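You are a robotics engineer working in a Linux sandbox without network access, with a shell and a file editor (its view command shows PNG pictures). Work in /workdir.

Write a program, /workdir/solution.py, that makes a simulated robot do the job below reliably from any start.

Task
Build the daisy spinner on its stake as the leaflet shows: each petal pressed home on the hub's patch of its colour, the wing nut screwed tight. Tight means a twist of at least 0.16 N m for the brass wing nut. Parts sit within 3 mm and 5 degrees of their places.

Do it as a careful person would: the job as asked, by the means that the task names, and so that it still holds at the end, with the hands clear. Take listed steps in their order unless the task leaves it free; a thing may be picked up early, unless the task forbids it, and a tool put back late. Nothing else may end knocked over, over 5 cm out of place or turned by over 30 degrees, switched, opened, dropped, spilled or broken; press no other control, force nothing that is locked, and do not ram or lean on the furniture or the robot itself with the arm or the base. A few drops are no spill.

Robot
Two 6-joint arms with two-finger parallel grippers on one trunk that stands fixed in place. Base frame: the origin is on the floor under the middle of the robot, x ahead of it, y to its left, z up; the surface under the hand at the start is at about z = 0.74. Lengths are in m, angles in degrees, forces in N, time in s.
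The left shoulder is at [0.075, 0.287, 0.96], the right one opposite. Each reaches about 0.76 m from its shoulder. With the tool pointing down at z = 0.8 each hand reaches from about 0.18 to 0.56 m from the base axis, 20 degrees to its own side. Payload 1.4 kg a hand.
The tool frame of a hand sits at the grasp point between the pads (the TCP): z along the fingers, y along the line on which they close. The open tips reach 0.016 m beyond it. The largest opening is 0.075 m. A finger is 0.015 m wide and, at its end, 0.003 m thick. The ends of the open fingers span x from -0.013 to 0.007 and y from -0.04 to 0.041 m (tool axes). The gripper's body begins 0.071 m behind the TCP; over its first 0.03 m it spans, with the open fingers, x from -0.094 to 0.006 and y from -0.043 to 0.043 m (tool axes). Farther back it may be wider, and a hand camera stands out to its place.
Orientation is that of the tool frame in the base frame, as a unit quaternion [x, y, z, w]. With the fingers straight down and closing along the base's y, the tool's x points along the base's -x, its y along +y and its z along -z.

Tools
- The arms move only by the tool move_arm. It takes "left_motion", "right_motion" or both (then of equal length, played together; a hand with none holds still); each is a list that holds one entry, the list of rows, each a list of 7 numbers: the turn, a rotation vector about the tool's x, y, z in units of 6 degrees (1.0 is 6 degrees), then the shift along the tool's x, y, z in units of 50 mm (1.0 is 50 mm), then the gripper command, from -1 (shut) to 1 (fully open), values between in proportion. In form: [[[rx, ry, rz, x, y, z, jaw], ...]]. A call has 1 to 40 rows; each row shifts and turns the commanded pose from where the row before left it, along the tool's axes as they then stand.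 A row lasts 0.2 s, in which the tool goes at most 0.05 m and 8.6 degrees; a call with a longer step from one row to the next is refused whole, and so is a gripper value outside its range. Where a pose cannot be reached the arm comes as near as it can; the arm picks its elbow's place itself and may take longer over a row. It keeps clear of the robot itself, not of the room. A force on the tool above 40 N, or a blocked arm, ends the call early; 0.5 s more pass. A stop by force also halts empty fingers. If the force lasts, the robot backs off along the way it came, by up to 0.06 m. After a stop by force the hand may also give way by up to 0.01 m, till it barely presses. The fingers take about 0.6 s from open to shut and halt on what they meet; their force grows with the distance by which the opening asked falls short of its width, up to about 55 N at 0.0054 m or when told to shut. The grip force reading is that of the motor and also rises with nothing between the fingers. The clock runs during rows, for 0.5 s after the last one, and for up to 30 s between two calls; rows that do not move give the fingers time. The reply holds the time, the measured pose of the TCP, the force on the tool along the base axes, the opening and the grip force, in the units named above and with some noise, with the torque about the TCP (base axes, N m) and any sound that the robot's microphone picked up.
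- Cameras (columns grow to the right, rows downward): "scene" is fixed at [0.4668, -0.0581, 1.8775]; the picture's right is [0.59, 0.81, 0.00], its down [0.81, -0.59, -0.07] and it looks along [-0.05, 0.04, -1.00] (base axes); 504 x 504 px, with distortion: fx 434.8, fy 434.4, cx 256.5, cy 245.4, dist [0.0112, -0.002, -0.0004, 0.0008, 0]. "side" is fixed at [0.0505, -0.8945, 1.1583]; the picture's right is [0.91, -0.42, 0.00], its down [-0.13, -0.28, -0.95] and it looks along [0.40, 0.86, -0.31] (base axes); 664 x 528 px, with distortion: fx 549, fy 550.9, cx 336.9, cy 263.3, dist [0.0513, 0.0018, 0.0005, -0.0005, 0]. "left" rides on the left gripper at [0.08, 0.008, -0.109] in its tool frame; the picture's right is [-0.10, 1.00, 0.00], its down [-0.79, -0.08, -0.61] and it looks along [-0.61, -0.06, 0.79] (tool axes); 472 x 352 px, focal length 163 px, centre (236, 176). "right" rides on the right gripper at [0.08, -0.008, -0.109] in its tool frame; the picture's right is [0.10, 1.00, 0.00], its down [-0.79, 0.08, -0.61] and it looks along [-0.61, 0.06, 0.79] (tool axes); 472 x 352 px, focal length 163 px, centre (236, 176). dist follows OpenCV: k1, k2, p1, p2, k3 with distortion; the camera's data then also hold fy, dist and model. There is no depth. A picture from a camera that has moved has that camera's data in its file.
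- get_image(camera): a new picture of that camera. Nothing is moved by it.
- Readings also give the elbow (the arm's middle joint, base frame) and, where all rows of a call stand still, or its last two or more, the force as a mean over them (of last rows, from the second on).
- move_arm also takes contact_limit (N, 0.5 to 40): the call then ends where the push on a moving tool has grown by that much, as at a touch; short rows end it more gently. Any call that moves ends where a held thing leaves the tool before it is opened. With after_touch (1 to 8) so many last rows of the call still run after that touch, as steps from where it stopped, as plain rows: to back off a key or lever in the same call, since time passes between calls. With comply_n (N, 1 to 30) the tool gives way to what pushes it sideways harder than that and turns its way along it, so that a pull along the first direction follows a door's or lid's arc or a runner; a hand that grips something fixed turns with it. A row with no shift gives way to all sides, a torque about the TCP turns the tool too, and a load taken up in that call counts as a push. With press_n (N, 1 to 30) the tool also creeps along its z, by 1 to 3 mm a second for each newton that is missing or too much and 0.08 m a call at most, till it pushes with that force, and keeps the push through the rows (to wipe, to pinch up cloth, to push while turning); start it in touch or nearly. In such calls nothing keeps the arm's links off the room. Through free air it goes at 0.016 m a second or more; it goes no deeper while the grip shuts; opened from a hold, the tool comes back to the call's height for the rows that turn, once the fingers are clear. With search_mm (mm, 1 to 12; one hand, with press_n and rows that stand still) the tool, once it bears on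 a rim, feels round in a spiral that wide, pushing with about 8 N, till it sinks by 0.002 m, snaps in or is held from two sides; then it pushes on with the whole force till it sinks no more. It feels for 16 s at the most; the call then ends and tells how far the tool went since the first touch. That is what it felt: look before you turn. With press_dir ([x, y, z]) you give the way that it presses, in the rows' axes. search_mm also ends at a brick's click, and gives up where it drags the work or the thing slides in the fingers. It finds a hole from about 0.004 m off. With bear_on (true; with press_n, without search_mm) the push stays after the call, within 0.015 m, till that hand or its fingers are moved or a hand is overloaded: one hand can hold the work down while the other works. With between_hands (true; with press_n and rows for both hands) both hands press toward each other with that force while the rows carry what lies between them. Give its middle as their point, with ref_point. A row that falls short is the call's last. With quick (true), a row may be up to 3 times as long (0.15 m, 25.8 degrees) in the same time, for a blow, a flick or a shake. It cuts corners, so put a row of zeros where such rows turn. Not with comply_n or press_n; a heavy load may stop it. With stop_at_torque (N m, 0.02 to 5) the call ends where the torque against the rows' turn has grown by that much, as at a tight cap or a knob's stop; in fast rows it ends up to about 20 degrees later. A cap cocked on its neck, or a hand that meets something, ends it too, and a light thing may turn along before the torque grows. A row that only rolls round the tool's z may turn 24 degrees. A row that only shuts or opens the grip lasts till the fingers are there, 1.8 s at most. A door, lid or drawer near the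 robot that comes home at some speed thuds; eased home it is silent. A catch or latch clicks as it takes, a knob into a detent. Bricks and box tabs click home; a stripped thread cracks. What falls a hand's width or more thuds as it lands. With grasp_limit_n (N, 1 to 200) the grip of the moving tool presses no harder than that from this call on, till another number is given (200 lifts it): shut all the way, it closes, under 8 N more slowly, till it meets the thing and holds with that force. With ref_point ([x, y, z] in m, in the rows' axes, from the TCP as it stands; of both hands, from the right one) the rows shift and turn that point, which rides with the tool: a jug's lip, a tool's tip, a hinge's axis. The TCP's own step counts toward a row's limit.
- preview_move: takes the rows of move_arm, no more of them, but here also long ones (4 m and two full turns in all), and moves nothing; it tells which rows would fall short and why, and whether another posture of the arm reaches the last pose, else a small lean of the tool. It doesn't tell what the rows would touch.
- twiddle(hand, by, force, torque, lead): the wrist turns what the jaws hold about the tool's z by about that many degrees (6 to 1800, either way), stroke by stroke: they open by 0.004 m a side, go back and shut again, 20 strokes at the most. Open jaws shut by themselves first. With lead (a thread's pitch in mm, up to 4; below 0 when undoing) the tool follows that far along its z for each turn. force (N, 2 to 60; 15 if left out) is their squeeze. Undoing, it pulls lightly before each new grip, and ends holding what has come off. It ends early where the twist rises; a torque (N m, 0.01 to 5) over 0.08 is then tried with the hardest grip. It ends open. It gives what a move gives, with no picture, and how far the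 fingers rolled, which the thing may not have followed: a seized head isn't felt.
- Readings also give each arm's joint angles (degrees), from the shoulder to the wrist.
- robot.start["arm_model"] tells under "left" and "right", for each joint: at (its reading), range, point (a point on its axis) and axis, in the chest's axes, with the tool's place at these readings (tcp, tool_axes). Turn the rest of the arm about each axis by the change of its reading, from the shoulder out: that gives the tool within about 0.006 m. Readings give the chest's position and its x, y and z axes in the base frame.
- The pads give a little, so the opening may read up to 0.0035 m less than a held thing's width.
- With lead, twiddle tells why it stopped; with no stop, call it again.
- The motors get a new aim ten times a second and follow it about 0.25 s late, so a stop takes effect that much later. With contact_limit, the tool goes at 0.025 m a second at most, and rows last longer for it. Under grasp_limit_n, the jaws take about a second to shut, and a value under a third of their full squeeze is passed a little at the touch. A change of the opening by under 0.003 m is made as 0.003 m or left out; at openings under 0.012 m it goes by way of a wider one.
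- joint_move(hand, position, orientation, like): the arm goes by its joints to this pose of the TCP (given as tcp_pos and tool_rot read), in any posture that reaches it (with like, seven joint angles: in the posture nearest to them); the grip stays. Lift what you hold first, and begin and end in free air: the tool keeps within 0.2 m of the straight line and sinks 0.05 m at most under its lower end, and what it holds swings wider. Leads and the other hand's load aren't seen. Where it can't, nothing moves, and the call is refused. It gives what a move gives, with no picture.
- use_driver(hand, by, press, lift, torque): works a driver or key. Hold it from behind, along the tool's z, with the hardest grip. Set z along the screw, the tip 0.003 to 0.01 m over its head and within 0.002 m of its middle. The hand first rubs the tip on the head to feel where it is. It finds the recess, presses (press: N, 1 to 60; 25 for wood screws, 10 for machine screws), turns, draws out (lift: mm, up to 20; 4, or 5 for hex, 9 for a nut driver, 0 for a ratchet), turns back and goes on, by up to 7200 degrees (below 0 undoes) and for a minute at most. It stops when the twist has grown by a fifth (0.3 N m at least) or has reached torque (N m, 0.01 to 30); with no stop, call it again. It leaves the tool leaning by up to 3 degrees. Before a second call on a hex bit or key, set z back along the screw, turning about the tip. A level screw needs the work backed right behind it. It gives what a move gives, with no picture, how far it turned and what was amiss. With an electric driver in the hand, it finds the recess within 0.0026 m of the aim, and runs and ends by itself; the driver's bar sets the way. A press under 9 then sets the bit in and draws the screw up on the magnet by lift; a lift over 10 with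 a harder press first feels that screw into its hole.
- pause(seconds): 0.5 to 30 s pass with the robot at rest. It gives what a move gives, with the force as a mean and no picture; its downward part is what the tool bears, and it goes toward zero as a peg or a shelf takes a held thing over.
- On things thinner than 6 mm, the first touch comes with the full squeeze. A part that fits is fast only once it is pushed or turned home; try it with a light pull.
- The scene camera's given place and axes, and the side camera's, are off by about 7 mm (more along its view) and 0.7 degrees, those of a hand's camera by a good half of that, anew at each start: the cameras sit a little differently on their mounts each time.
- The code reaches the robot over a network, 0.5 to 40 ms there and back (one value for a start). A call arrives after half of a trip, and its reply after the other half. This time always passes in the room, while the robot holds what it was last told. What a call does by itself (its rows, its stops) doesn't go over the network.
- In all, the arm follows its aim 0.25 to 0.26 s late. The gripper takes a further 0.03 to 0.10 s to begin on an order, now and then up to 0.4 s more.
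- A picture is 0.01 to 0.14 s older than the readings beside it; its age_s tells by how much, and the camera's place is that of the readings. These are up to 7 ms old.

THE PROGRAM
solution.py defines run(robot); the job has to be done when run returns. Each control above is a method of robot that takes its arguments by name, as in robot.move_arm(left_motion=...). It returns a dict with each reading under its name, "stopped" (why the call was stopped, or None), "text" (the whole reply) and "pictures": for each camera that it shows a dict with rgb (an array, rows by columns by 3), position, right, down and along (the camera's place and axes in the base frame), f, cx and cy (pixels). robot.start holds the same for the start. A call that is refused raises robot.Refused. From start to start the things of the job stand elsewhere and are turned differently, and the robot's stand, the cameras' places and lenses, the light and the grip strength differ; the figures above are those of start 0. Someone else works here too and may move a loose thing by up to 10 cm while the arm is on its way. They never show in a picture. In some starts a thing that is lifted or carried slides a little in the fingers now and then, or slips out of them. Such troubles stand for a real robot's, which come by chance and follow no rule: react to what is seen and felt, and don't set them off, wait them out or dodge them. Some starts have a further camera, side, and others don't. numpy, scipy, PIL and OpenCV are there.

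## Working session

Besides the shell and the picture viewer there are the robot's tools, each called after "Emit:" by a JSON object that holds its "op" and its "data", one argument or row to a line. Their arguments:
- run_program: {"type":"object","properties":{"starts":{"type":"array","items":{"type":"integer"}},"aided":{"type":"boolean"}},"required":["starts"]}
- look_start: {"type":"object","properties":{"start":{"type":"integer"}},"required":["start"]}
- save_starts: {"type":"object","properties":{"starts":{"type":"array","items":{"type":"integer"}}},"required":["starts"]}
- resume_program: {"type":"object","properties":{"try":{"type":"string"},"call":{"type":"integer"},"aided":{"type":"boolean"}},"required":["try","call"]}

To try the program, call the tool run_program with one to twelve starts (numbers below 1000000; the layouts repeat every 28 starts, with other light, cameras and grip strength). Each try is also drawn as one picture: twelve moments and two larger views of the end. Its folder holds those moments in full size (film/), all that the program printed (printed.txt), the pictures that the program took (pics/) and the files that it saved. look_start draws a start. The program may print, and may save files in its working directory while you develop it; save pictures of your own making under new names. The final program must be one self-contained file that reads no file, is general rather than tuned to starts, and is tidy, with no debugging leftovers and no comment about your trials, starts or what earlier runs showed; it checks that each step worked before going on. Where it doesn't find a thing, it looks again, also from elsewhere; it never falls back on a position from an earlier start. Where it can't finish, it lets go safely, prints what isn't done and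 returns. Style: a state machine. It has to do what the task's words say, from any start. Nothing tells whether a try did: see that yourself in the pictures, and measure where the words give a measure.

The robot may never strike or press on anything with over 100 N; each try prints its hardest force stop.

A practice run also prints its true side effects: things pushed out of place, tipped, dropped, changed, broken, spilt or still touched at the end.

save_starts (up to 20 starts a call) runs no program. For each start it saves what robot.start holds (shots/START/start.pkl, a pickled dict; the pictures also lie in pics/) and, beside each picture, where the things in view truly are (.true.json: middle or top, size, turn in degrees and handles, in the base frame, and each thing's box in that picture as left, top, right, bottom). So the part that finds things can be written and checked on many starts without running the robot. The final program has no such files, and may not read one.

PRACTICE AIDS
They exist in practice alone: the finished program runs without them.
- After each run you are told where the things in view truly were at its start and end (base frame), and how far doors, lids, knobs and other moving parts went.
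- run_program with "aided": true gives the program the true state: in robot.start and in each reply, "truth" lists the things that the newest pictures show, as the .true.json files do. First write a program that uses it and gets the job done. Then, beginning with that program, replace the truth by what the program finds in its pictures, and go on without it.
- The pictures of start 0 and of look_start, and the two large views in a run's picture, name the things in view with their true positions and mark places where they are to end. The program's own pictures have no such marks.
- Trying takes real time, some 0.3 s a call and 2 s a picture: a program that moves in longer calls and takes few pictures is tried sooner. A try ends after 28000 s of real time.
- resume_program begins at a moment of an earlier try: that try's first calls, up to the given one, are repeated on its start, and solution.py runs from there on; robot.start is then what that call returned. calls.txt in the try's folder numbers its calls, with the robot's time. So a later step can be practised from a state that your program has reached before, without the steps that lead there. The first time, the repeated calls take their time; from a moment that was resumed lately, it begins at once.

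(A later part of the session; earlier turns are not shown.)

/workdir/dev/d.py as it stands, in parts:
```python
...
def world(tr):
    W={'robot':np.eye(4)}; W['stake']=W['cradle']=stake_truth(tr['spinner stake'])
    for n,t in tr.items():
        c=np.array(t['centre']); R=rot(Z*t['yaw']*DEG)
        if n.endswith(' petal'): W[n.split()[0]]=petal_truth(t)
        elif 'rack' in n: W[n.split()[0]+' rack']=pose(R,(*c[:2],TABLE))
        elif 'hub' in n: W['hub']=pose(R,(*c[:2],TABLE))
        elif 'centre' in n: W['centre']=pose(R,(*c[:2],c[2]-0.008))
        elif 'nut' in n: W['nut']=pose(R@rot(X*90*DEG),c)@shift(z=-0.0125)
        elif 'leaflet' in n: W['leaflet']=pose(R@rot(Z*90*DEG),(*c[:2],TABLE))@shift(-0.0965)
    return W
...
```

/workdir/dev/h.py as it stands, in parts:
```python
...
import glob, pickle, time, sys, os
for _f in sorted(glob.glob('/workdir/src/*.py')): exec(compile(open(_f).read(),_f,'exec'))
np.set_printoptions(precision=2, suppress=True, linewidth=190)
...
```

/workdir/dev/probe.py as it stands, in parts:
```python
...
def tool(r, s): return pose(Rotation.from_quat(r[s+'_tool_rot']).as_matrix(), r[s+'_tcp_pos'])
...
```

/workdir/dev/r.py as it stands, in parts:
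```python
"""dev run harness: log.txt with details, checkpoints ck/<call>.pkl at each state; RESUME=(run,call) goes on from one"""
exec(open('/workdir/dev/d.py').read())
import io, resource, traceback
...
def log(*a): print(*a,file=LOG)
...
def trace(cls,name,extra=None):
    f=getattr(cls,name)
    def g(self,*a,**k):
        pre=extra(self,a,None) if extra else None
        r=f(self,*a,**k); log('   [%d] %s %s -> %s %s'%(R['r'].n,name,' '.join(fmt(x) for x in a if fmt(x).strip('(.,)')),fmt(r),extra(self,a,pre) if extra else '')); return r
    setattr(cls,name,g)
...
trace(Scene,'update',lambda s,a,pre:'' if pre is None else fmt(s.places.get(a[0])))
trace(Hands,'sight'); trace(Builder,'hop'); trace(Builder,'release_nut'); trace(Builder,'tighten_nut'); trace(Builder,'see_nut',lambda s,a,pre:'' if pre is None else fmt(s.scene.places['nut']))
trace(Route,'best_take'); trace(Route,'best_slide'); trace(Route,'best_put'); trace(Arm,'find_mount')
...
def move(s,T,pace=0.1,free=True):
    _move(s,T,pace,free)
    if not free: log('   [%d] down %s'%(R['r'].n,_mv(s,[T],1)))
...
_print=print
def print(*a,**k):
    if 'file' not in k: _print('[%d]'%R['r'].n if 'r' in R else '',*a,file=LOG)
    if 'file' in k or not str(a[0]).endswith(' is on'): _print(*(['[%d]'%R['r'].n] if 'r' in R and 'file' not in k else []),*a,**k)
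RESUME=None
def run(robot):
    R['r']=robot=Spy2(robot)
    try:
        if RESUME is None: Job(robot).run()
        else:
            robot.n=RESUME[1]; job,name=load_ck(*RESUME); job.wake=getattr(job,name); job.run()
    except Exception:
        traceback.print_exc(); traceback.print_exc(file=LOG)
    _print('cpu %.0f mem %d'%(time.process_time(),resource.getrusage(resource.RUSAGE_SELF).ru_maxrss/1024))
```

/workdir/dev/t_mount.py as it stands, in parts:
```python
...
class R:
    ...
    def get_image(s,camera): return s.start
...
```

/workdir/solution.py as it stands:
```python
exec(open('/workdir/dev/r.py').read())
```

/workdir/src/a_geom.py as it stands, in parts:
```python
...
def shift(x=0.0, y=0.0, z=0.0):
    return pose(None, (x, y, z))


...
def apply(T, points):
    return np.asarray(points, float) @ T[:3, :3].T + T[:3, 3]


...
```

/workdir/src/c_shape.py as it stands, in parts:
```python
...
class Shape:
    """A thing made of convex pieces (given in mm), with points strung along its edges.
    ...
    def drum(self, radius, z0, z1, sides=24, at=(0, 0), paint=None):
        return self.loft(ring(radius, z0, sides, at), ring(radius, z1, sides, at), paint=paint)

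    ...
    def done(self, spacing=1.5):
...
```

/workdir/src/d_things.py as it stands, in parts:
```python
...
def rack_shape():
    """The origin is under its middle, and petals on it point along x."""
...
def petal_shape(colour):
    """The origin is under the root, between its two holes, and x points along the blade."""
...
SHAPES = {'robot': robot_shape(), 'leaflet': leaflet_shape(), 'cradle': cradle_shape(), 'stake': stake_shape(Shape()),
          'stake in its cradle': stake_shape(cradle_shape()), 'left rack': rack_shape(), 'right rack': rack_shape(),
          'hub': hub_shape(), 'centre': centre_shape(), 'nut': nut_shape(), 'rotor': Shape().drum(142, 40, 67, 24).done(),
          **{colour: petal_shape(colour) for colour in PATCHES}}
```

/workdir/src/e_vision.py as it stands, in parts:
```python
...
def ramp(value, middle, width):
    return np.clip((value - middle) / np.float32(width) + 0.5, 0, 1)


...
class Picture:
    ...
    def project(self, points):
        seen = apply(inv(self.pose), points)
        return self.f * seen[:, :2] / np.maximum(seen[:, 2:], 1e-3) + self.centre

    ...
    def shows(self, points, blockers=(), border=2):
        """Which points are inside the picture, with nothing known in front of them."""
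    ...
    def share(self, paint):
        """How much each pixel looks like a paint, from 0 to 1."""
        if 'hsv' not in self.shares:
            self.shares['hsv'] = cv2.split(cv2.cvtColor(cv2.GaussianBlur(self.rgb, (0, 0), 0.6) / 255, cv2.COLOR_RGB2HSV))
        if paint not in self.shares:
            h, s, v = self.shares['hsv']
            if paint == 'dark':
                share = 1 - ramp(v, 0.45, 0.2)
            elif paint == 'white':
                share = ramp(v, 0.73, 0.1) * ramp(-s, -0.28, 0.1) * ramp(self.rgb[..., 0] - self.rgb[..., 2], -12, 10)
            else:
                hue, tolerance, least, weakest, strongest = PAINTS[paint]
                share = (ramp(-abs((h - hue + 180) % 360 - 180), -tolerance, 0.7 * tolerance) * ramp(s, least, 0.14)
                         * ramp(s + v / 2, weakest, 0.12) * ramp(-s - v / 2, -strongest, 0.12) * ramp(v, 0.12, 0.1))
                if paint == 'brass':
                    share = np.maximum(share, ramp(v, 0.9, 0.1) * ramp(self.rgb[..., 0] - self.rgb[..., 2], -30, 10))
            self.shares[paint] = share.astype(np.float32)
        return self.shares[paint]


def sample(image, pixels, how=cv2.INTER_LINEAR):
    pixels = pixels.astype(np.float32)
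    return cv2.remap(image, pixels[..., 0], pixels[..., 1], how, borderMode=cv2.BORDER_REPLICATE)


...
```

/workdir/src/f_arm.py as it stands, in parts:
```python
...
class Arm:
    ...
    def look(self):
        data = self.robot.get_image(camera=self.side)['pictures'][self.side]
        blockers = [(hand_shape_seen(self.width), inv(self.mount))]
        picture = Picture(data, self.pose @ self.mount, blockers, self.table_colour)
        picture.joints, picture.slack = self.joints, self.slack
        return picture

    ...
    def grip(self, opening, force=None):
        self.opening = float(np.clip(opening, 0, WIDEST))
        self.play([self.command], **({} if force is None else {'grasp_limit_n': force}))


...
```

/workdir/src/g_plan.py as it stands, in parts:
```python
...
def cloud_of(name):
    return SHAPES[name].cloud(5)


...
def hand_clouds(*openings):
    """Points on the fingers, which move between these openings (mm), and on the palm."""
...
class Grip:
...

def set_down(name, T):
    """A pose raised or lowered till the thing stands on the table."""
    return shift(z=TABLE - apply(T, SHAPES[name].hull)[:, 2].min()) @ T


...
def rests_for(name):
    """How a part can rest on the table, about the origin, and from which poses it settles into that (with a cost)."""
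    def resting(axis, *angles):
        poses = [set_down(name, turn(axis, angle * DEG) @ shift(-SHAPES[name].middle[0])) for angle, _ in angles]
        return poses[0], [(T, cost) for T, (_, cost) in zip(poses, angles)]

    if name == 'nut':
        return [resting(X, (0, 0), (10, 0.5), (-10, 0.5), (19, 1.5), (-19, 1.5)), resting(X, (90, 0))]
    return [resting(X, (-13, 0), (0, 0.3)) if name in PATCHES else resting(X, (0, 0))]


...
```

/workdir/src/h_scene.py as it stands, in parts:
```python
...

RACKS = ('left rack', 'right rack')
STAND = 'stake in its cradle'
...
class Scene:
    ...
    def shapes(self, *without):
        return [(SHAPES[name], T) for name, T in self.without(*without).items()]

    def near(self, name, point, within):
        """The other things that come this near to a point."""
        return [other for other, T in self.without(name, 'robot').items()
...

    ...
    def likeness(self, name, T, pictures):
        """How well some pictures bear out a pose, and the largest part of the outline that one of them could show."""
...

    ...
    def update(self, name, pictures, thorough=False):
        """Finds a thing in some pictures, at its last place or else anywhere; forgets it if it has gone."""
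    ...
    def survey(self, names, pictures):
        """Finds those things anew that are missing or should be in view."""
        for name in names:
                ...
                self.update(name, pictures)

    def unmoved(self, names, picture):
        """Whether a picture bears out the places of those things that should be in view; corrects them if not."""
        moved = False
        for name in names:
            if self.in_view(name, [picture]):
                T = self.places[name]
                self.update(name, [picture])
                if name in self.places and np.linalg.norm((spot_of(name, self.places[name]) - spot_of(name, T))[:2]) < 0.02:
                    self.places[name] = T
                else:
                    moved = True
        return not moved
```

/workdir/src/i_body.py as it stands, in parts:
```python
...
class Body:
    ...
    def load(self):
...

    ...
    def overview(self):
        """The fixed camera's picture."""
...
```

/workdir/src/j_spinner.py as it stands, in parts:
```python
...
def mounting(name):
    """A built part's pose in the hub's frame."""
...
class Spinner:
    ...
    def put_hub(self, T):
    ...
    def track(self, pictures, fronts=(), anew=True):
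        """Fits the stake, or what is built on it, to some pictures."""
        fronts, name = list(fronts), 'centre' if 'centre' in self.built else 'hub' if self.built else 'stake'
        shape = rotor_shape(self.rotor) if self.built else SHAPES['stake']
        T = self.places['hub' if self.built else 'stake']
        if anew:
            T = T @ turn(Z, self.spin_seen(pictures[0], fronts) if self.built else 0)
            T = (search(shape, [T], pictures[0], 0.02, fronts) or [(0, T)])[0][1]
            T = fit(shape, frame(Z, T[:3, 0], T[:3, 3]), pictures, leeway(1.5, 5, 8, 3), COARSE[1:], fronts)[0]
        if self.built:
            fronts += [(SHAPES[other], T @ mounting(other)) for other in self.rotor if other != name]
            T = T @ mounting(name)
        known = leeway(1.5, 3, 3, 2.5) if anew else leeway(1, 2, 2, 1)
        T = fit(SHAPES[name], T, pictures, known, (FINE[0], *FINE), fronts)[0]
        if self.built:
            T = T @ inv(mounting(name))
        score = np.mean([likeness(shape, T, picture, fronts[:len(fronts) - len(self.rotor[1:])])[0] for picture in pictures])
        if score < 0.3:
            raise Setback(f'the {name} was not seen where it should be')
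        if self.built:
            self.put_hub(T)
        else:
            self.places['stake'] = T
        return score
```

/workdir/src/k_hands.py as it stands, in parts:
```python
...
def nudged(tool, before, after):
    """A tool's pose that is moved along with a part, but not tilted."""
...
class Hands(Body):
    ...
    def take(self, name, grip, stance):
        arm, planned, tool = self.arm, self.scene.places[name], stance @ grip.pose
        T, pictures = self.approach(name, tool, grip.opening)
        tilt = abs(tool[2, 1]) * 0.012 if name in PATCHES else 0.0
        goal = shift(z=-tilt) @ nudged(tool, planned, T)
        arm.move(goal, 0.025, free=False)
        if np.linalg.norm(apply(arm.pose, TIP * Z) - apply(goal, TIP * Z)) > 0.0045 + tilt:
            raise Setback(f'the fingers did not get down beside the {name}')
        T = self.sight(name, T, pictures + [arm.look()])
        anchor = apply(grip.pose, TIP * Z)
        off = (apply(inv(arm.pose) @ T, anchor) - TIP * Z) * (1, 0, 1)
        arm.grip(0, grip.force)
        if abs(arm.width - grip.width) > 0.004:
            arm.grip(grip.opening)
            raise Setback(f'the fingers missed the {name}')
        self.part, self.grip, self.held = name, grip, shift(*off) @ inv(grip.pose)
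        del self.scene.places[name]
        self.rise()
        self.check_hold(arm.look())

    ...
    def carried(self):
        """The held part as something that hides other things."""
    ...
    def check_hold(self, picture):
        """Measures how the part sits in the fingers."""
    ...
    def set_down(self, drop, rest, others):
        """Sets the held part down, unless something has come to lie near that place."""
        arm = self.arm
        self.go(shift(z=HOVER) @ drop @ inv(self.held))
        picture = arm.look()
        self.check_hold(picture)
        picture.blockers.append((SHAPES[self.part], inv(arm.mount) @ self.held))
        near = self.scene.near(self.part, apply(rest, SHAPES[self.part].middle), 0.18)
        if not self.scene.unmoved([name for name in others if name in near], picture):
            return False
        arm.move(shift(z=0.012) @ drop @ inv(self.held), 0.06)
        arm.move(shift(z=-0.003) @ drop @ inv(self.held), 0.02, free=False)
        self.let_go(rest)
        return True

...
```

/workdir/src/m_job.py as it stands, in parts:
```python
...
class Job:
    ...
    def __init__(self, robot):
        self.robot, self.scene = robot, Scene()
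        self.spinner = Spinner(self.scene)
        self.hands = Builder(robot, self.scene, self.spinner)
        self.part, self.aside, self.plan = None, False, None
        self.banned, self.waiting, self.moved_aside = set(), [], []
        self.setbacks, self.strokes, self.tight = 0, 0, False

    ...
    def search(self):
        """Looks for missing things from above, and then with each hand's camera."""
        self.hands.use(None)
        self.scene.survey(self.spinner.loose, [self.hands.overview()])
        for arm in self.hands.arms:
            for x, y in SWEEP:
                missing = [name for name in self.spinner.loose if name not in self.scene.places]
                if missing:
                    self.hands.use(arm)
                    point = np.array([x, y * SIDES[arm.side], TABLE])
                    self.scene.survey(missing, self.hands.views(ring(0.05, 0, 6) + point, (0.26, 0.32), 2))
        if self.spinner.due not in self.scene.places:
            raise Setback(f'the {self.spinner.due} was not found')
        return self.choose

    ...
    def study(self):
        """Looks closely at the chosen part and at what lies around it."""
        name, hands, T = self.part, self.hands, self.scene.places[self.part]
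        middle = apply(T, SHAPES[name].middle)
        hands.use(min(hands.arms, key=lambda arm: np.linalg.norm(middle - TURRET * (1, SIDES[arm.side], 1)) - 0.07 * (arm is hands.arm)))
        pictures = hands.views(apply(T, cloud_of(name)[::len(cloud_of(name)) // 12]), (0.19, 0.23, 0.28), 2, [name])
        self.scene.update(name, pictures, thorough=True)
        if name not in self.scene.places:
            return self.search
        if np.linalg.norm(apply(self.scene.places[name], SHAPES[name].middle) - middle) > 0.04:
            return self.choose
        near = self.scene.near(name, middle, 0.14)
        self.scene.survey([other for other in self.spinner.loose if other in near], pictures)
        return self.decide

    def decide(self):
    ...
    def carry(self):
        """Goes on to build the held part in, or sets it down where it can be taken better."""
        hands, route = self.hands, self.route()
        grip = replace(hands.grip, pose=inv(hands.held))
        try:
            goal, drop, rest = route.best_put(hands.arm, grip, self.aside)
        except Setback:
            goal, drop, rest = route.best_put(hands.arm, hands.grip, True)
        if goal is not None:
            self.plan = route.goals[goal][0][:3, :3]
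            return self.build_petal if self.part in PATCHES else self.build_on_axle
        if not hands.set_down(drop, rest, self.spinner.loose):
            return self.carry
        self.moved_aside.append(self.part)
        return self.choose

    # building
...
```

```bash
cd /workdir && python3 - <<'E'
import pickle,json,glob
TR=pickle.load(open('dev/truths.pkl','rb'))
print(TR[1]['red petal']); print(TR[1]['brass wing nut'])
E
ls runs/037_start1 runs/037_start1/pics | head -20; du -sh runs/037_start1 runs; df -h /workdir | tail -1; ls -la --time-style=full-iso runs/037_start1/ck/0.pkl runs/037_start1/log.txt; tail -5 runs/037_start1/printed.txt; tail -3 runs/037_start1/calls.txt
```

```text
{'name': 'red petal', 'centre': [0.498, -0.153, 0.749], 'size': [0.122, 0.043, 0.025], 'yaw': -162.0, 'tilt': 7, 'foot_top_z': [0.733, 0.766], 'box': [128, 174, 159, 201]}
{'name': 'brass wing nut', 'centre': [0.28, -0.118, 0.748], 'size': [0.046, 0.017, 0.025], 'yaw': -73.0, 'tilt': 90, 'foot_top_z': [0.74, 0.757], 'box': [100, 92, 124, 112]}
runs/037_start1:
calls.txt
ck
film
film.png
log.txt
pics
printed.txt
solution.py

runs/037_start1/pics:
000_left.json
000_left.png
000_right.json
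000_right.png
000_scene.json
000_scene.png
000_side.json
000_side.png
001_left.json
59M	runs/037_start1
1.2G	runs
/dev/vda        252G  2.8G   79G   4% /
-rw-r--r-- 1 agent agent  7717 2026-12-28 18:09:20.938448606 +0000 runs/037_start1/ck/0.pkl
-rw-r--r-- 1 agent agent 43276 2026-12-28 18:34:19.390518033 +0000 runs/037_start1/log.txt
[612] take: the right arm was stopped: stopped in row 3 (right hand): the held thing left the tool; the commanded pose is now the measured one
[631] take: the right arm was stopped: stopped in row 3 (right hand): the held thing left the tool; the commanded pose is now the measured one
[788] the daisy spinner is built
cpu 82 mem 240
786 1203.4 s move_arm
787 1203.6 s preview_move
788 1209.5 s move_arm
```

```bash
cd /workdir && cat > dev/ed.py <<'E'
def sub(f,a,b,n=1):
    f='/workdir/'+(f if '/' in f else [g for g in __import__('glob').glob('src/*.py') if g[4]==f][0])
    s=open(f).read(); assert s.count(a)>=1,(f,'missing',a[:60]); assert n!=1 or s.count(a)==1,(f,'several',a[:60]); open(f,'w').write(s.replace(a,b))
def cut(f,a,b,new=''):
    """replace from the start of a up to the start of b"""
    f='/workdir/'+(f if '/' in f else [g for g in __import__('glob').glob('src/*.py') if g[4]==f][0])
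    s=open(f).read(); assert s.count(a)==1,(f,s.count(a),a[:60]); i=s.index(a); j=len(s) if b is None else s.index(b,i+1); open(f,'w').write(s[:i]+new+s[j:])
E
python3 - <<'E'
exec(open('dev/ed.py').read())
sub('d',"'left rack': rack_shape(), 'right rack': rack_shape(),","'first rack': rack_shape(), 'second rack': rack_shape(),")
sub('d',"          **{colour: petal_shape(colour) for colour in PATCHES}}","          'something': Shape().drum(50, 0, 30, 12).done(), **{colour: petal_shape(colour) for colour in PATCHES}}")
sub('h',"('left rack', 'right rack')","('first rack', 'second rack')")
sub('dev/d.py',"W[n.split()[0]+' rack']","W[('first' if 'left' in n else 'second')+' rack']")
sub('e',"""            elif paint == 'white':""","""            elif paint == 'vivid':
                share = ramp(s, 0.4, 0.1) * ramp(v, 0.3, 0.1)
            elif paint == 'white':""")
cut('h',"\n    def unmoved(",None,'''
    def bare(self, points, picture, fronts):
        """Whether nothing unknown lies on these points of the table; else notes that something does."""
        points = points[picture.shows(points, self.shapes() + fronts)]
        covered = points[sample(picture.share('vivid'), picture.project(points)[None])[0] > 0.5] if len(points) else []
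        if len(covered) > 10:
            self.places['something'] = shift(*covered.mean(0))
        return len(covered) <= 10
''')
cut('k',"    def set_down(","        arm.move(shift(z=0.012) @ drop",'''    def set_down(self, drop, rest):
        """Sets the held part down, unless something has come to lie at that place."""
        arm = self.arm
        self.go(shift(z=HOVER) @ drop @ inv(self.held))
        picture = arm.look()
        self.check_hold(picture)
        fingers = apply(drop @ inv(self.held), hand_clouds(round(self.grip.release / MM))[0])
        points = np.vstack([apply(rest, cloud_of(self.part)), fingers[fingers[:, 2] < TABLE + 0.025]])
        points = np.unique(np.round(points[:, :2] / 0.004), axis=0) * 0.004
        if not self.scene.bare(np.column_stack([points, np.full(len(points), TABLE + 0.002)]), picture, self.carried()):
            return False
''')
sub('m',"""        if not hands.set_down(drop, rest, self.spinner.loose):
            return self.carry
        self.moved_aside.append(self.part)
        return self.choose
""","""        if not hands.set_down(drop, rest):
            return self.carry
        self.moved_aside.append(self.part)
        return self.search if 'something' in self.scene.places else self.choose
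""")
sub('m',"""        self.hands.use(None)
        self.scene.survey(self.spinner.loose, [self.hands.overview()])
""","""        self.hands.use(None)
        self.scene.places.pop('something', None)
        self.scene.survey(self.spinner.loose, [self.hands.overview()])
        self.just_searched = True
""")
sub('m',"""        near = self.scene.near(name, middle, 0.14)
        self.scene.survey([other for other in self.spinner.loose if other in near], pictures)
        return self.decide
""","""        near = {other: self.scene.places[other] for other in self.scene.near(name, middle, 0.14) if other in self.spinner.loose}
        self.scene.survey(near, pictures)
        if not self.just_searched and any(other not in self.scene.places for other in near):
            return self.search
        self.scene.places.update({**near, **self.scene.places})
        self.just_searched = False
        return self.decide
""")
sub('m',"self.setbacks, self.strokes, self.tight = 0, 0, False","self.setbacks, self.strokes, self.tight, self.just_searched = 0, 0, False, False")
# nut: fingertips down to the table for the wings' tips; more tilt
sub('k',"""        tilt = abs(tool[2, 1]) * 0.012 if name in PATCHES else 0.0
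        goal = shift(z=-tilt) @ nudged(tool, planned, T)""","""        deeper = abs(tool[2, 1]) * 0.012 if name in PATCHES else 0.004 if name == 'nut' and planned[2, 2] < 0.7 else 0.0
        goal = shift(z=-deeper) @ nudged(tool, planned, T)""")
sub('k',"> 0.0045 + tilt:","> 0.0045 + deeper:")
sub('g',"(19, 1.5), (-19, 1.5)), resting(X, (90, 0))]","(19, 1.5), (-19, 1.5), (27, 3), (-27, 3)), resting(X, (90, 1))]")
cut('j',"        if self.built:\n            T = T @ inv(mounting(name))","        if score < 0.3:",'''        score = np.mean([likeness(SHAPES[name], T, picture, fronts)[0] for picture in pictures])
''')
sub('j',"            self.put_hub(T)\n        else:","            self.put_hub(T @ inv(mounting(name)))\n        else:")
# harness: summary from truth
sub('dev/r.py',"    _print('cpu %.0f","""    try: summary(robot)
    except Exception as e: _print('no summary',repr(e))
    _print('cpu %.0f""")
sub('dev/r.py',"RESUME=None\n","""def summary(robot):
    if not robot.truth or STOP: return
    robot.get_image(camera='scene'); t=robot.truth; h=t['spinner hub']; out=[]
    for c in ORDER[1:7]:
        p=t[c+' petal']; d=rot(-Z*(h['yaw']+PATCHES[c])*DEG)@(np.array(p['centre'])-h['centre'])*1000
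        out.append('%s %.0f/%.0f/%.0f/%d'%(c[0],d[0]-78,d[1],d[2]-7,(p['yaw']-h['yaw']+180)%360-180))
    s=' '.join(out)+' nutz %.0f'%((t['brass wing nut']['centre'][2]-0.83)*1000); log('SUM',s); _print(s)
RESUME=None
""")
sub('dev/r.py',"trace(Hands,'sight');","trace(Scene,'bare'); trace(Hands,'sight');")
E
cat > dev/build.sh <<'E'
#!/bin/bash
# concatenates src into solution.py
cd /workdir; python3 - <<'P'
import glob
open('solution.py','w').write('\n\n\n'.join(open(f).read().strip('\n') for f in sorted(glob.glob('src/*.py')))+'\n')
P
python3 -c "exec(open('/workdir/solution.py').read())" && wc -l solution.py
E
cat > dev/dev.sh <<'E'
#!/bin/bash
echo "exec(open('/workdir/dev/r.py').read())" > /workdir/solution.py; [ -n "$1" ] && echo "$1" >> /workdir/solution.py; cd /workdir; python3 -c "exec(open('solution.py').read())"
E
chmod +x dev/*.sh; dev/dev.sh
```

```text
(no output)
```

Emit:
{"op": "run_program", "data": {
  "starts": [0,2,3,4,5,6,7,8,9,10],
  "aided": true
}}

```text
start 0: the program ran to its end; ended at 1442 s after 904 calls; force stops 0; side effects: ds petal green on the floor; picture: runs/038_start0/film.png
truly, at the start (base frame, m): spinner hub middle [0.299, 0.151, 0.752], turned -141.0 degrees; daisy centre middle [0.432, -0.106, 0.748], turned 140.0 degrees; red petal middle [0.607, -0.091, 0.748], turned 127.0 degrees; orange petal middle [0.548, 0.245, 0.771], turned 25.0 degrees; yellow petal middle [0.332, -0.228, 0.748], turned 65.0 degrees; green petal middle [0.604, 0.093, 0.748], turned 137.0 degrees; blue petal middle [0.646, -0.323, 0.748], turned 137.0 degrees; purple petal middle [0.483, 0.251, 0.771], turned 145.0 degrees; brass wing nut middle [0.469, 0.051, 0.748], turned 112.0 degrees; spinner stake middle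 [0.408, 0.0, 0.787], turned -90.0 degrees; right petal rack middle [0.517, -0.266, 0.754], turned -87.0 degrees; left petal rack middle [0.484, 0.242, 0.754], turned 85.0 degrees
truly, at the end (base frame, m): spinner hub middle [0.299, 0.151, 0.752], turned -141.0 degrees; daisy centre middle [0.282, -0.161, 0.748], turned -134.0 degrees; red petal middle [0.309, -0.075, 0.748], turned 150.0 degrees; orange petal middle [0.548, 0.245, 0.771], turned 25.0 degrees; yellow petal middle [0.332, -0.228, 0.748], turned 65.0 degrees; green petal middle [0.171, -0.066, 0.052], turned 61.0 degrees; blue petal middle [0.646, -0.323, 0.748], turned 137.0 degrees; purple petal middle [0.483, 0.251, 0.771], turned 145.0 degrees; brass wing nut middle [0.468, 0.053, 0.748], turned 113.0 degrees
[166] decide: there is no way to get hold of the green
[172] decide: there is no way to get hold of the green
[223] decide: there is no way to get hold of the green
[265] take: the green is not where it was
[367] decide: there is no way to get hold of the green
[544] decide: there is no way to get hold of the green
[601] decide: there is no way to get hold of the green
[613] decide: there is no way to get hold of the green
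[686] decide: there is no way to get hold of the green
[692] decide: there is no way to get hold of the green
[703] take: the green is not where it was
[776] decide: there is no way to get hold of the green
[901] drag: the green is not where it was
[903] not done: not built in are hub, yellow, orange, red, purple, blue, green, centre, nut
y 89/-342/-11/-154 o -132/261/12/166 r 56/182/-11/-69 p -214/-159/12/-74 b -600/-269/-11/-82 g -314/-88/-707/-158 nutz -82
cpu 156 mem 267

start 2: the program ran to its end; ended at 1023 s after 712 calls; force stops 0; side effects: none; picture: runs/038_start2/film.png
truly, at the start (base frame, m): spinner hub middle [0.283, 0.261, 0.752], turned -97.0 degrees; daisy centre middle [0.36, -0.097, 0.748], turned 41.0 degrees; red petal middle [0.551, -0.08, 0.748], turned -178.0 degrees; orange petal middle [0.573, 0.092, 0.748], turned 158.0 degrees; yellow petal middle [0.475, -0.341, 0.748], turned 99.0 degrees; green petal middle [0.26, 0.118, 0.748], turned 41.0 degrees; blue petal middle [0.45, 0.093, 0.749], turned 20.0 degrees; purple petal middle [0.552, 0.295, 0.76], turned -167.0 degrees; brass wing nut middle [0.277, -0.18, 0.748], turned -81.0 degrees; spinner stake middle [0.358, 0.0, 0.787], turned -90.0 degrees; right petal rack middle [0.521, -0.236, 0.754], turned -92.0 degrees; left petal rack middle [0.531, 0.252, 0.754], turned 90.0 degrees
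truly, at the end (base frame, m): spinner hub middle [0.476, -0.001, 0.788], turned -6.0 degrees; daisy centre middle [0.476, 0.0, 0.808], turned 80.0 degrees; red petal middle [0.553, -0.011, 0.795], turned -8.0 degrees; orange petal middle [0.522, 0.061, 0.795], turned -6.0 degrees; yellow petal middle [0.441, 0.069, 0.796], turned -4.0 degrees; green petal middle [0.398, 0.008, 0.795], turned -7.0 degrees; blue petal middle [0.429, -0.062, 0.795], turned -6.0 degrees; purple petal middle [0.509, -0.07, 0.795], turned -6.0 degrees; brass wing nut middle [0.475, 0.0, 0.83], turned 118.0 degrees
[711] the daisy spinner is built
y 0/4/1/2 o -1/-1/0/0 r -0/-2/0/-2 p -2/2/0/0 b -1/-2/0/0 g 1/-1/0/-1 nutz 0
cpu 51 mem 272

start 3: the program ran to its end; ended at 281 s after 199 calls; force stops 0; side effects: none; picture: runs/038_start3/film.png
truly, at the start (base frame, m): spinner hub middle [0.441, 0.007, 0.752], turned -6.0 degrees; daisy centre middle [0.484, 0.207, 0.748], turned 176.0 degrees; red petal middle [0.422, -0.207, 0.768], turned -80.0 degrees; orange petal middle [0.29, 0.371, 0.748], turned 132.0 degrees; yellow petal middle [0.262, 0.017, 0.748], turned -173.0 degrees; green petal middle [0.589, 0.344, 0.748], turned -103.0 degrees; blue petal middle [0.257, -0.156, 0.748], turned -34.0 degrees; purple petal middle [0.361, 0.21, 0.748], turned 89.0 degrees; brass wing nut middle [0.215, 0.171, 0.748], turned 179.0 degrees; spinner stake middle [0.357, 0.1, 0.787], turned -90.0 degrees; right petal rack middle [0.478, -0.159, 0.754], turned -55.0 degrees; left petal rack middle [0.472, 0.346, 0.754], turned 85.0 degrees
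truly, at the end (base frame, m): spinner hub middle [0.441, 0.007, 0.752], turned -6.0 degrees; daisy centre middle [0.259, -0.082, 0.748], turned 27.0 degrees; red petal middle [0.422, -0.207, 0.768], turned -80.0 degrees; orange petal middle [0.29, 0.371, 0.748], turned 132.0 degrees; yellow petal middle [0.262, 0.017, 0.748], turned -173.0 degrees; green petal middle [0.589, 0.344, 0.748], turned -103.0 degrees; blue petal middle [0.257, -0.156, 0.748], turned -34.0 degrees; purple petal middle [0.324, 0.251, 0.748], turned -28.0 degrees; brass wing nut middle [0.215, 0.171, 0.748], turned 179.0 degrees; left petal rack middle [0.472, 0.346, 0.754], turned 85.0 degrees
[111] drag: there is no free way for the left arm
[118] drag: there is no free way for the left arm
[126] drag: there is no free way for the left arm
[133] drag: there is no free way for the left arm
[140] drag: there is no free way for the left arm
[147] drag: there is no free way for the left arm
[154] drag: there is no free way for the left arm
[161] drag: there is no free way for the left arm
[168] drag: there is no free way for the left arm
[175] drag: there is no free way for the left arm
[182] drag: there is no free way for the left arm
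[189] drag: there is no free way for the left arm
[196] drag: there is no free way for the left arm
[198] not done: not built in are hub, yellow, orange, red, purple, blue, green, centre, nut
y 4/159/-11/-167 o 128/336/-11/138 r -75/-215/9/-74 p -348/-8/-11/-22 b 162/-53/-11/-28 g -190/-351/-11/-97 nutz -82
cpu 54 mem 266

start 4: the program ran to its end; ended at 825 s after 485 calls; force stops 0; side effects: none; picture: runs/038_start4/film.png
truly, at the start (base frame, m): spinner hub middle [0.521, 0.204, 0.752], turned 99.0 degrees; daisy centre middle [0.621, 0.105, 0.748], turned 5.0 degrees; red petal middle [0.416, -0.342, 0.758], turned 171.0 degrees; orange petal middle [0.729, -0.022, 0.748], turned 137.0 degrees; yellow petal middle [0.291, -0.197, 0.748], turned 121.0 degrees; green petal middle [0.369, -0.001, 0.748], turned -84.0 degrees; blue petal middle [0.552, -0.192, 0.748], turned -8.0 degrees; purple petal middle [0.665, 0.119, 0.748], turned 3.0 degrees; brass wing nut middle [0.414, 0.167, 0.748], turned -14.0 degrees; spinner stake middle [0.465, 0.03, 0.787], turned -135.0 degrees; right petal rack middle [0.403, -0.269, 0.754], turned -129.0 degrees
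truly, at the end (base frame, m): spinner hub middle [0.521, 0.204, 0.752], turned 99.0 degrees; daisy centre middle [0.621, 0.105, 0.748], turned 5.0 degrees; red petal middle [0.416, -0.342, 0.758], turned 171.0 degrees; orange petal middle [0.729, -0.011, 0.748], turned 145.0 degrees; yellow petal middle [0.291, -0.197, 0.748], turned 121.0 degrees; green petal middle [0.369, -0.001, 0.748], turned -84.0 degrees; blue petal middle [0.552, -0.192, 0.748], turned -8.0 degrees; purple petal middle [0.665, 0.119, 0.748], turned 3.0 degrees; brass wing nut middle [0.414, 0.167, 0.748], turned -14.0 degrees; clay pot middle [0.382, -0.707, 0.777], turned -135.0 degrees; right petal rack middle [0.403, -0.269, 0.754], turned -129.0 degrees
[79] drag: the orange is not where it was
[118] drag: the right arm cannot reach along that line
[124] decide: there is no way to get hold of the orange
[208] drag: the orange is not where it was
[214] decide: there is no way to get hold of the orange
[253] drag: the orange is not where it was
[367] drag: the orange is not where it was
[373] decide: there is no way to get hold of the orange
[430] decide: there is no way to get hold of the orange
[436] decide: there is no way to get hold of the orange
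[467] drag: the orange is not where it was
[476] drag: the orange is not where it was
[482] decide: there is no way to get hold of the orange
[484] not done: not built in are hub, yellow, orange, red, purple, blue, green, centre, nut
y 353/167/-11/22 o -349/126/-11/46 r -601/189/-1/72 p -20/-157/-11/-96 b 93/-359/-11/-107 g 101/-182/-11/177 nutz -82
cpu 120 mem 170

start 5: the program ran to its end; ended at 279 s after 199 calls; force stops 0; side effects: ds petal orange on the floor; picture: runs/038_start5/film.png
truly, at the start (base frame, m): spinner hub middle [0.376, 0.385, 0.752], turned -170.0 degrees; daisy centre middle [0.332, 0.004, 0.748], turned 20.0 degrees; red petal middle [0.386, 0.001, 0.75], turned 140.0 degrees; orange petal middle [0.61, 0.319, 0.771], turned -3.0 degrees; yellow petal middle [0.363, -0.247, 0.749], turned -10.0 degrees; green petal middle [0.505, 0.387, 0.771], turned -123.0 degrees; blue petal middle [0.615, 0.002, 0.748], turned 106.0 degrees; purple petal middle [0.556, 0.354, 0.771], turned 117.0 degrees; brass wing nut middle [0.558, 0.155, 0.748], turned -81.0 degrees; right petal rack middle [0.442, -0.155, 0.754], turned -101.0 degrees; spinner stake middle [0.457, 0.1, 0.787], turned -90.0 degrees; left petal rack middle [0.552, 0.346, 0.754], turned 57.0 degrees
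truly, at the end (base frame, m): spinner hub middle [0.376, 0.385, 0.752], turned -170.0 degrees; daisy centre middle [0.332, 0.004, 0.748], turned 20.0 degrees; red petal middle [0.386, 0.001, 0.75], turned 140.0 degrees; orange petal middle [0.071, 0.245, 0.009], turned -150.0 degrees; yellow petal middle [0.363, -0.247, 0.749], turned -10.0 degrees; green petal middle [0.505, 0.39, 0.771], turned -123.0 degrees; blue petal middle [0.406, 0.228, 0.748], turned 34.0 degrees; purple petal middle [0.555, 0.356, 0.771], turned 117.0 degrees; brass wing nut middle [0.558, 0.16, 0.748], turned -79.0 degrees; left petal rack middle [0.552, 0.349, 0.754], turned 57.0 degrees
[101] decide: there is no way to get hold of the nut
[130] decide: there is no way to get hold of the nut
[136] decide: there is no way to get hold of the nut
[142] decide: there is no way to get hold of the nut
[148] decide: there is no way to get hold of the nut
[154] decide: there is no way to get hold of the nut
[160] decide: there is no way to get hold of the nut
[166] decide: there is no way to get hold of the nut
[172] decide: there is no way to get hold of the nut
[178] decide: there is no way to get hold of the nut
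[184] decide: there is no way to get hold of the nut
[190] decide: there is no way to get hold of the nut
[196] decide: there is no way to get hold of the nut
[198] not done: not built in are hub, yellow, orange, red, purple, blue, green, centre, nut
y 398/-416/-10/160 o 158/-239/-750/20 r -21/380/-9/-50 p -215/-118/12/-73 b -215/-82/-11/-156 g 50/-17/12/47 nutz -82
cpu 30 mem 266

start 6: the program ran to its end; ended at 1084 s after 750 calls; force stops 1, the hardest at 40 N; side effects: none; picture: runs/038_start6/film.png
truly, at the start (base frame, m): spinner hub middle [0.388, 0.053, 0.752], turned 1.0 degrees; daisy centre middle [0.534, -0.163, 0.748], turned 122.0 degrees; red petal middle [0.459, -0.336, 0.752], turned 40.0 degrees; orange petal middle [0.577, -0.014, 0.748], turned 158.0 degrees; yellow petal middle [0.373, -0.146, 0.748], turned -4.0 degrees; green petal middle [0.3, 0.211, 0.748], turned -83.0 degrees; blue petal middle [0.539, -0.176, 0.763], turned 72.0 degrees; purple petal middle [0.438, 0.258, 0.756], turned 143.0 degrees; brass wing nut middle [0.299, 0.058, 0.748], turned -136.0 degrees; right petal rack middle [0.335, -0.332, 0.754], turned -83.0 degrees; spinner stake middle [0.358, -0.05, 0.787], turned -90.0 degrees; left petal rack middle [0.419, 0.199, 0.754], turned 99.0 degrees
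truly, at the end (base frame, m): spinner hub middle [0.474, -0.05, 0.788], turned -1.0 degrees; daisy centre middle [0.474, -0.05, 0.808], turned -159.0 degrees; red petal middle [0.552, -0.051, 0.795], turned 0.0 degrees; orange petal middle [0.515, 0.015, 0.795], turned -1.0 degrees; yellow petal middle [0.435, 0.017, 0.795], turned -1.0 degrees; green petal middle [0.396, -0.05, 0.796], turned 1.0 degrees; blue petal middle [0.433, -0.116, 0.796], turned 0.0 degrees; purple petal middle [0.514, -0.116, 0.795], turned 1.0 degrees; brass wing nut middle [0.473, -0.05, 0.83], turned 30.0 degrees; right petal rack middle [0.335, -0.332, 0.754], turned -83.0 degrees
[328] take: the fingers did not get down beside the purple
[479] take: the left arm was stopped: stopped in row 1 (left hand): the force on the tool passed its limit at 40 N (the readings are from after the stop); the commanded pose is now the measured one
[547] take: the fingers did not get down beside the centre
[749] the daisy spinner is built
y -0/2/0/0 o -1/-2/0/0 r 0/0/0/1 p -1/3/0/2 b -0/-1/1/1 g -0/1/1/2 nutz 0
cpu 47 mem 272

start 7: the program ran to its end; ended at 278 s after 239 calls; force stops 0; side effects: ds hub is still touched; picture: runs/038_start7/film.png
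truly, at the start (base frame, m): spinner hub middle [0.257, 0.066, 0.752], turned -114.0 degrees; daisy centre middle [0.483, -0.022, 0.748], turned -46.0 degrees; red petal middle [0.583, 0.104, 0.749], turned 2.0 degrees; orange petal middle [0.331, 0.36, 0.771], turned 74.0 degrees; yellow petal middle [0.477, 0.264, 0.748], turned -45.0 degrees; green petal middle [0.241, 0.273, 0.771], turned -46.0 degrees; blue petal middle [0.552, -0.216, 0.748], turned 129.0 degrees; purple petal middle [0.285, 0.315, 0.771], turned -166.0 degrees; brass wing nut middle [0.446, -0.176, 0.748], turned -5.0 degrees; spinner stake middle [0.394, 0.041, 0.787], turned -45.0 degrees; left petal rack middle [0.292, 0.31, 0.754], turned 134.0 degrees; right petal rack middle [0.622, -0.057, 0.754], turned -45.0 degrees; daisy spinner leaflet middle [0.691, 0.294, 0.873], turned -46.0 degrees
truly, at the end (base frame, m): spinner hub middle [0.47, 0.126, 0.861], turned 102.0 degrees; daisy centre middle [0.248, -0.031, 0.748], turned 163.0 degrees; red petal middle [0.346, -0.107, 0.748], turned -88.0 degrees; orange petal middle [0.331, 0.36, 0.771], turned 74.0 degrees; yellow petal middle [0.477, 0.264, 0.748], turned -45.0 degrees; green petal middle [0.241, 0.273, 0.771], turned -46.0 degrees; blue petal middle [0.552, -0.216, 0.748], turned 129.0 degrees; purple petal middle [0.285, 0.315, 0.771], turned -166.0 degrees; brass wing nut middle [0.446, -0.176, 0.748], turned -5.0 degrees; spinner stake middle [0.395, 0.041, 0.787], turned -45.0 degrees; right petal rack middle [0.622, -0.057, 0.754], turned -45.0 degrees; daisy spinner leaflet middle [0.691, 0.294, 0.873], turned -46.0 degrees; left petal rack middle [0.292, 0.31, 0.754], turned 134.0 degrees
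[61] take: the red is not where it was
[104] carry: the left arm was stopped: out of reach
[193] build_on_axle: the hub did not go down the axle
[198] carry: there is no free way for the left arm
[202] carry: there is no free way for the left arm
[206] carry: there is no free way for the left arm
[210] carry: there is no free way for the left arm
[214] carry: there is no free way for the left arm
[218] carry: there is no free way for the left arm
[222] carry: there is no free way for the left arm
[226] carry: there is no free way for the left arm
[230] carry: there is no free way for the left arm
[234] carry: there is no free way for the left arm
[238] withdraw: there is no free way for the left arm
[238] not done: not built in are hub, yellow, orange, red, purple, blue, green, centre, nut
y -176/-98/-120/-147 o 127/-180/-97/-28 r -280/170/-120/170 p -89/264/-97/92 b 106/-300/-120/27 g -269/-193/-97/-148 nutz -82
cpu 27 mem 166

start 8: the program ran to its end; ended at 225 s after 164 calls; force stops 1, the hardest at 40 N; side effects: ds petal orange on the floor; picture: runs/038_start8/film.png
truly, at the start (base frame, m): spinner hub middle [0.35, 0.201, 0.752], turned -98.0 degrees; daisy centre middle [0.427, 0.002, 0.748], turned 167.0 degrees; red petal middle [0.394, -0.033, 0.748], turned 176.0 degrees; orange petal middle [0.674, 0.215, 0.748], turned -96.0 degrees; yellow petal middle [0.354, -0.222, 0.754], turned 57.0 degrees; green petal middle [0.361, 0.387, 0.751], turned -28.0 degrees; blue petal middle [0.581, -0.201, 0.75], turned -27.0 degrees; purple petal middle [0.497, 0.358, 0.771], turned 136.0 degrees; brass wing nut middle [0.668, 0.125, 0.748], turned -47.0 degrees; spinner stake middle [0.458, 0.1, 0.787], turned -90.0 degrees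; right petal rack middle [0.444, -0.164, 0.754], turned -74.0 degrees; left petal rack middle [0.496, 0.35, 0.754], turned 76.0 degrees
truly, at the end (base frame, m): spinner hub middle [0.348, 0.199, 0.752], turned -95.0 degrees; daisy centre middle [0.427, 0.002, 0.748], turned 167.0 degrees; red petal middle [0.394, -0.033, 0.748], turned 176.0 degrees; orange petal middle [0.311, 0.293, 0.009], turned -72.0 degrees; yellow petal middle [0.354, -0.222, 0.754], turned 57.0 degrees; green petal middle [0.361, 0.387, 0.751], turned -28.0 degrees; blue petal middle [0.581, -0.201, 0.75], turned -27.0 degrees; purple petal middle [0.497, 0.358, 0.771], turned 136.0 degrees; brass wing nut middle [0.667, 0.126, 0.748], turned -47.0 degrees; left petal rack middle [0.496, 0.35, 0.754], turned 76.0 degrees
[88] drag: the left arm was stopped: stopped in row 3 (left hand): the force on the tool passed its limit at 40 N (the readings are from after the stop); the commanded pose is now the measured one
[95] decide: there is no way to get hold of the nut
[101] decide: there is no way to get hold of the nut
[107] decide: there is no way to get hold of the nut
[113] decide: there is no way to get hold of the nut
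[119] decide: there is no way to get hold of the nut
[125] decide: there is no way to get hold of the nut
[131] decide: there is no way to get hold of the nut
[137] decide: there is no way to get hold of the nut
[143] decide: there is no way to get hold of the nut
[149] decide: there is no way to get hold of the nut
[155] decide: there is no way to get hold of the nut
[161] decide: there is no way to get hold of the nut
[163] not done: not built in are hub, yellow, orange, red, purple, blue, green, centre, nut
y -250/-384/-5/152 o -162/56/-750/23 r 149/66/-11/-89 p -280/-81/12/-129 b -498/194/-9/68 g 110/3/-8/67 nutz -82
cpu 20 mem 265

start 9: the program ran to its end; ended at 210 s after 141 calls; force stops 0; side effects: ds petal red is still touched; picture: runs/038_start9/film.png
truly, at the start (base frame, m): spinner hub middle [0.321, 0.382, 0.752], turned -47.0 degrees; daisy centre middle [0.617, 0.02, 0.748], turned -84.0 degrees; red petal middle [0.638, -0.017, 0.748], turned -122.0 degrees; orange petal middle [0.688, 0.379, 0.748], turned -180.0 degrees; yellow petal middle [0.542, 0.233, 0.748], turned 105.0 degrees; green petal middle [0.47, 0.453, 0.771], turned -101.0 degrees; blue petal middle [0.383, 0.013, 0.748], turned 128.0 degrees; purple petal middle [0.676, 0.234, 0.748], turned 16.0 degrees; brass wing nut middle [0.385, 0.28, 0.748], turned 0.0 degrees; spinner stake middle [0.457, 0.15, 0.787], turned -90.0 degrees; right petal rack middle [0.48, -0.107, 0.754], turned -109.0 degrees; left petal rack middle [0.529, 0.432, 0.754], turned 79.0 degrees
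truly, at the end (base frame, m): spinner hub middle [0.321, 0.382, 0.752], turned -47.0 degrees; daisy centre middle [0.349, 0.074, 0.748], turned -136.0 degrees; red petal middle [0.306, 0.214, 0.83], turned -119.0 degrees; orange petal middle [0.688, 0.379, 0.748], turned -180.0 degrees; yellow petal middle [0.542, 0.233, 0.748], turned 105.0 degrees; green petal middle [0.47, 0.453, 0.771], turned -101.0 degrees; blue petal middle [0.383, 0.013, 0.748], turned 128.0 degrees; purple petal middle [0.676, 0.234, 0.748], turned 16.0 degrees; brass wing nut middle [0.385, 0.28, 0.748], turned 0.0 degrees; spinner stake middle [0.457, 0.15, 0.787], turned -90.0 degrees; left petal rack middle [0.529, 0.432, 0.754], turned 79.0 degrees; right petal rack middle [0.48, -0.107, 0.754], turned -109.0 degrees
[95] take: the fingers missed the red
[111] take: the fingers missed the red
[130] take: the red was not seen in the fingers
[133] carry: the red was not seen in the fingers
[136] carry: the red was not seen in the fingers
[139] carry: the right arm cannot take that posture
[140] carry: the right arm cannot take that posture
[140] carry: the right arm cannot take that posture
[140] carry: the right arm cannot take that posture
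[140] carry: the right arm cannot take that posture
[140] carry: the right arm cannot take that posture
[140] carry: the right arm cannot take that posture
[140] carry: the right arm cannot take that posture
[140] withdraw: the right arm cannot take that posture
[140] not done: not built in are hub, yellow, orange, red, purple, blue, green, centre, nut
y -156/-255/-11/152 o 279/-85/-11/-133 r 35/-126/71/-72 p -40/383/-11/63 b -55/373/-11/175 g -128/-157/12/-54 nutz -82
cpu 31 mem 167

start 10: the program ran to its end; ended at 1017 s after 696 calls; force stops 0; side effects: none; picture: runs/038_start10/film.png
truly, at the start (base frame, m): spinner hub middle [0.241, 0.267, 0.752], turned 129.0 degrees; daisy centre middle [0.383, -0.062, 0.748], turned 4.0 degrees; red petal middle [0.593, 0.005, 0.748], turned -96.0 degrees; orange petal middle [0.585, 0.268, 0.748], turned 5.0 degrees; yellow petal middle [0.256, -0.15, 0.748], turned 105.0 degrees; green petal middle [0.389, 0.377, 0.75], turned 54.0 degrees; blue petal middle [0.447, -0.257, 0.763], turned 36.0 degrees; purple petal middle [0.459, 0.149, 0.748], turned 89.0 degrees; brass wing nut middle [0.511, -0.036, 0.748], turned -135.0 degrees; spinner stake middle [0.357, 0.05, 0.787], turned -90.0 degrees; left petal rack middle [0.417, 0.272, 0.754], turned 92.0 degrees; right petal rack middle [0.459, -0.213, 0.754], turned -69.0 degrees
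truly, at the end (base frame, m): spinner hub middle [0.474, 0.05, 0.788], turned -3.0 degrees; daisy centre middle [0.473, 0.05, 0.808], turned -68.0 degrees; red petal middle [0.551, 0.044, 0.795], turned -5.0 degrees; orange petal middle [0.518, 0.113, 0.795], turned -5.0 degrees; yellow petal middle [0.438, 0.119, 0.795], turned -4.0 degrees; green petal middle [0.396, 0.055, 0.795], turned -3.0 degrees; blue petal middle [0.429, -0.013, 0.796], turned -4.0 degrees; purple petal middle [0.511, -0.017, 0.795], turned -1.0 degrees; brass wing nut middle [0.473, 0.05, 0.83], turned -134.0 degrees; left petal rack middle [0.417, 0.274, 0.754], turned 92.0 degrees
[474] build_petal: the left arm was stopped: stopped in row 8 (left hand): the held thing left the tool; the commanded pose is now the measured one
[695] the daisy spinner is built
y -0/1/0/-1 o -1/-3/0/-2 r -1/-2/0/-2 p -2/3/0/2 b -1/-3/1/-1 g 0/-1/0/0 nutz 0
cpu 44 mem 266
```

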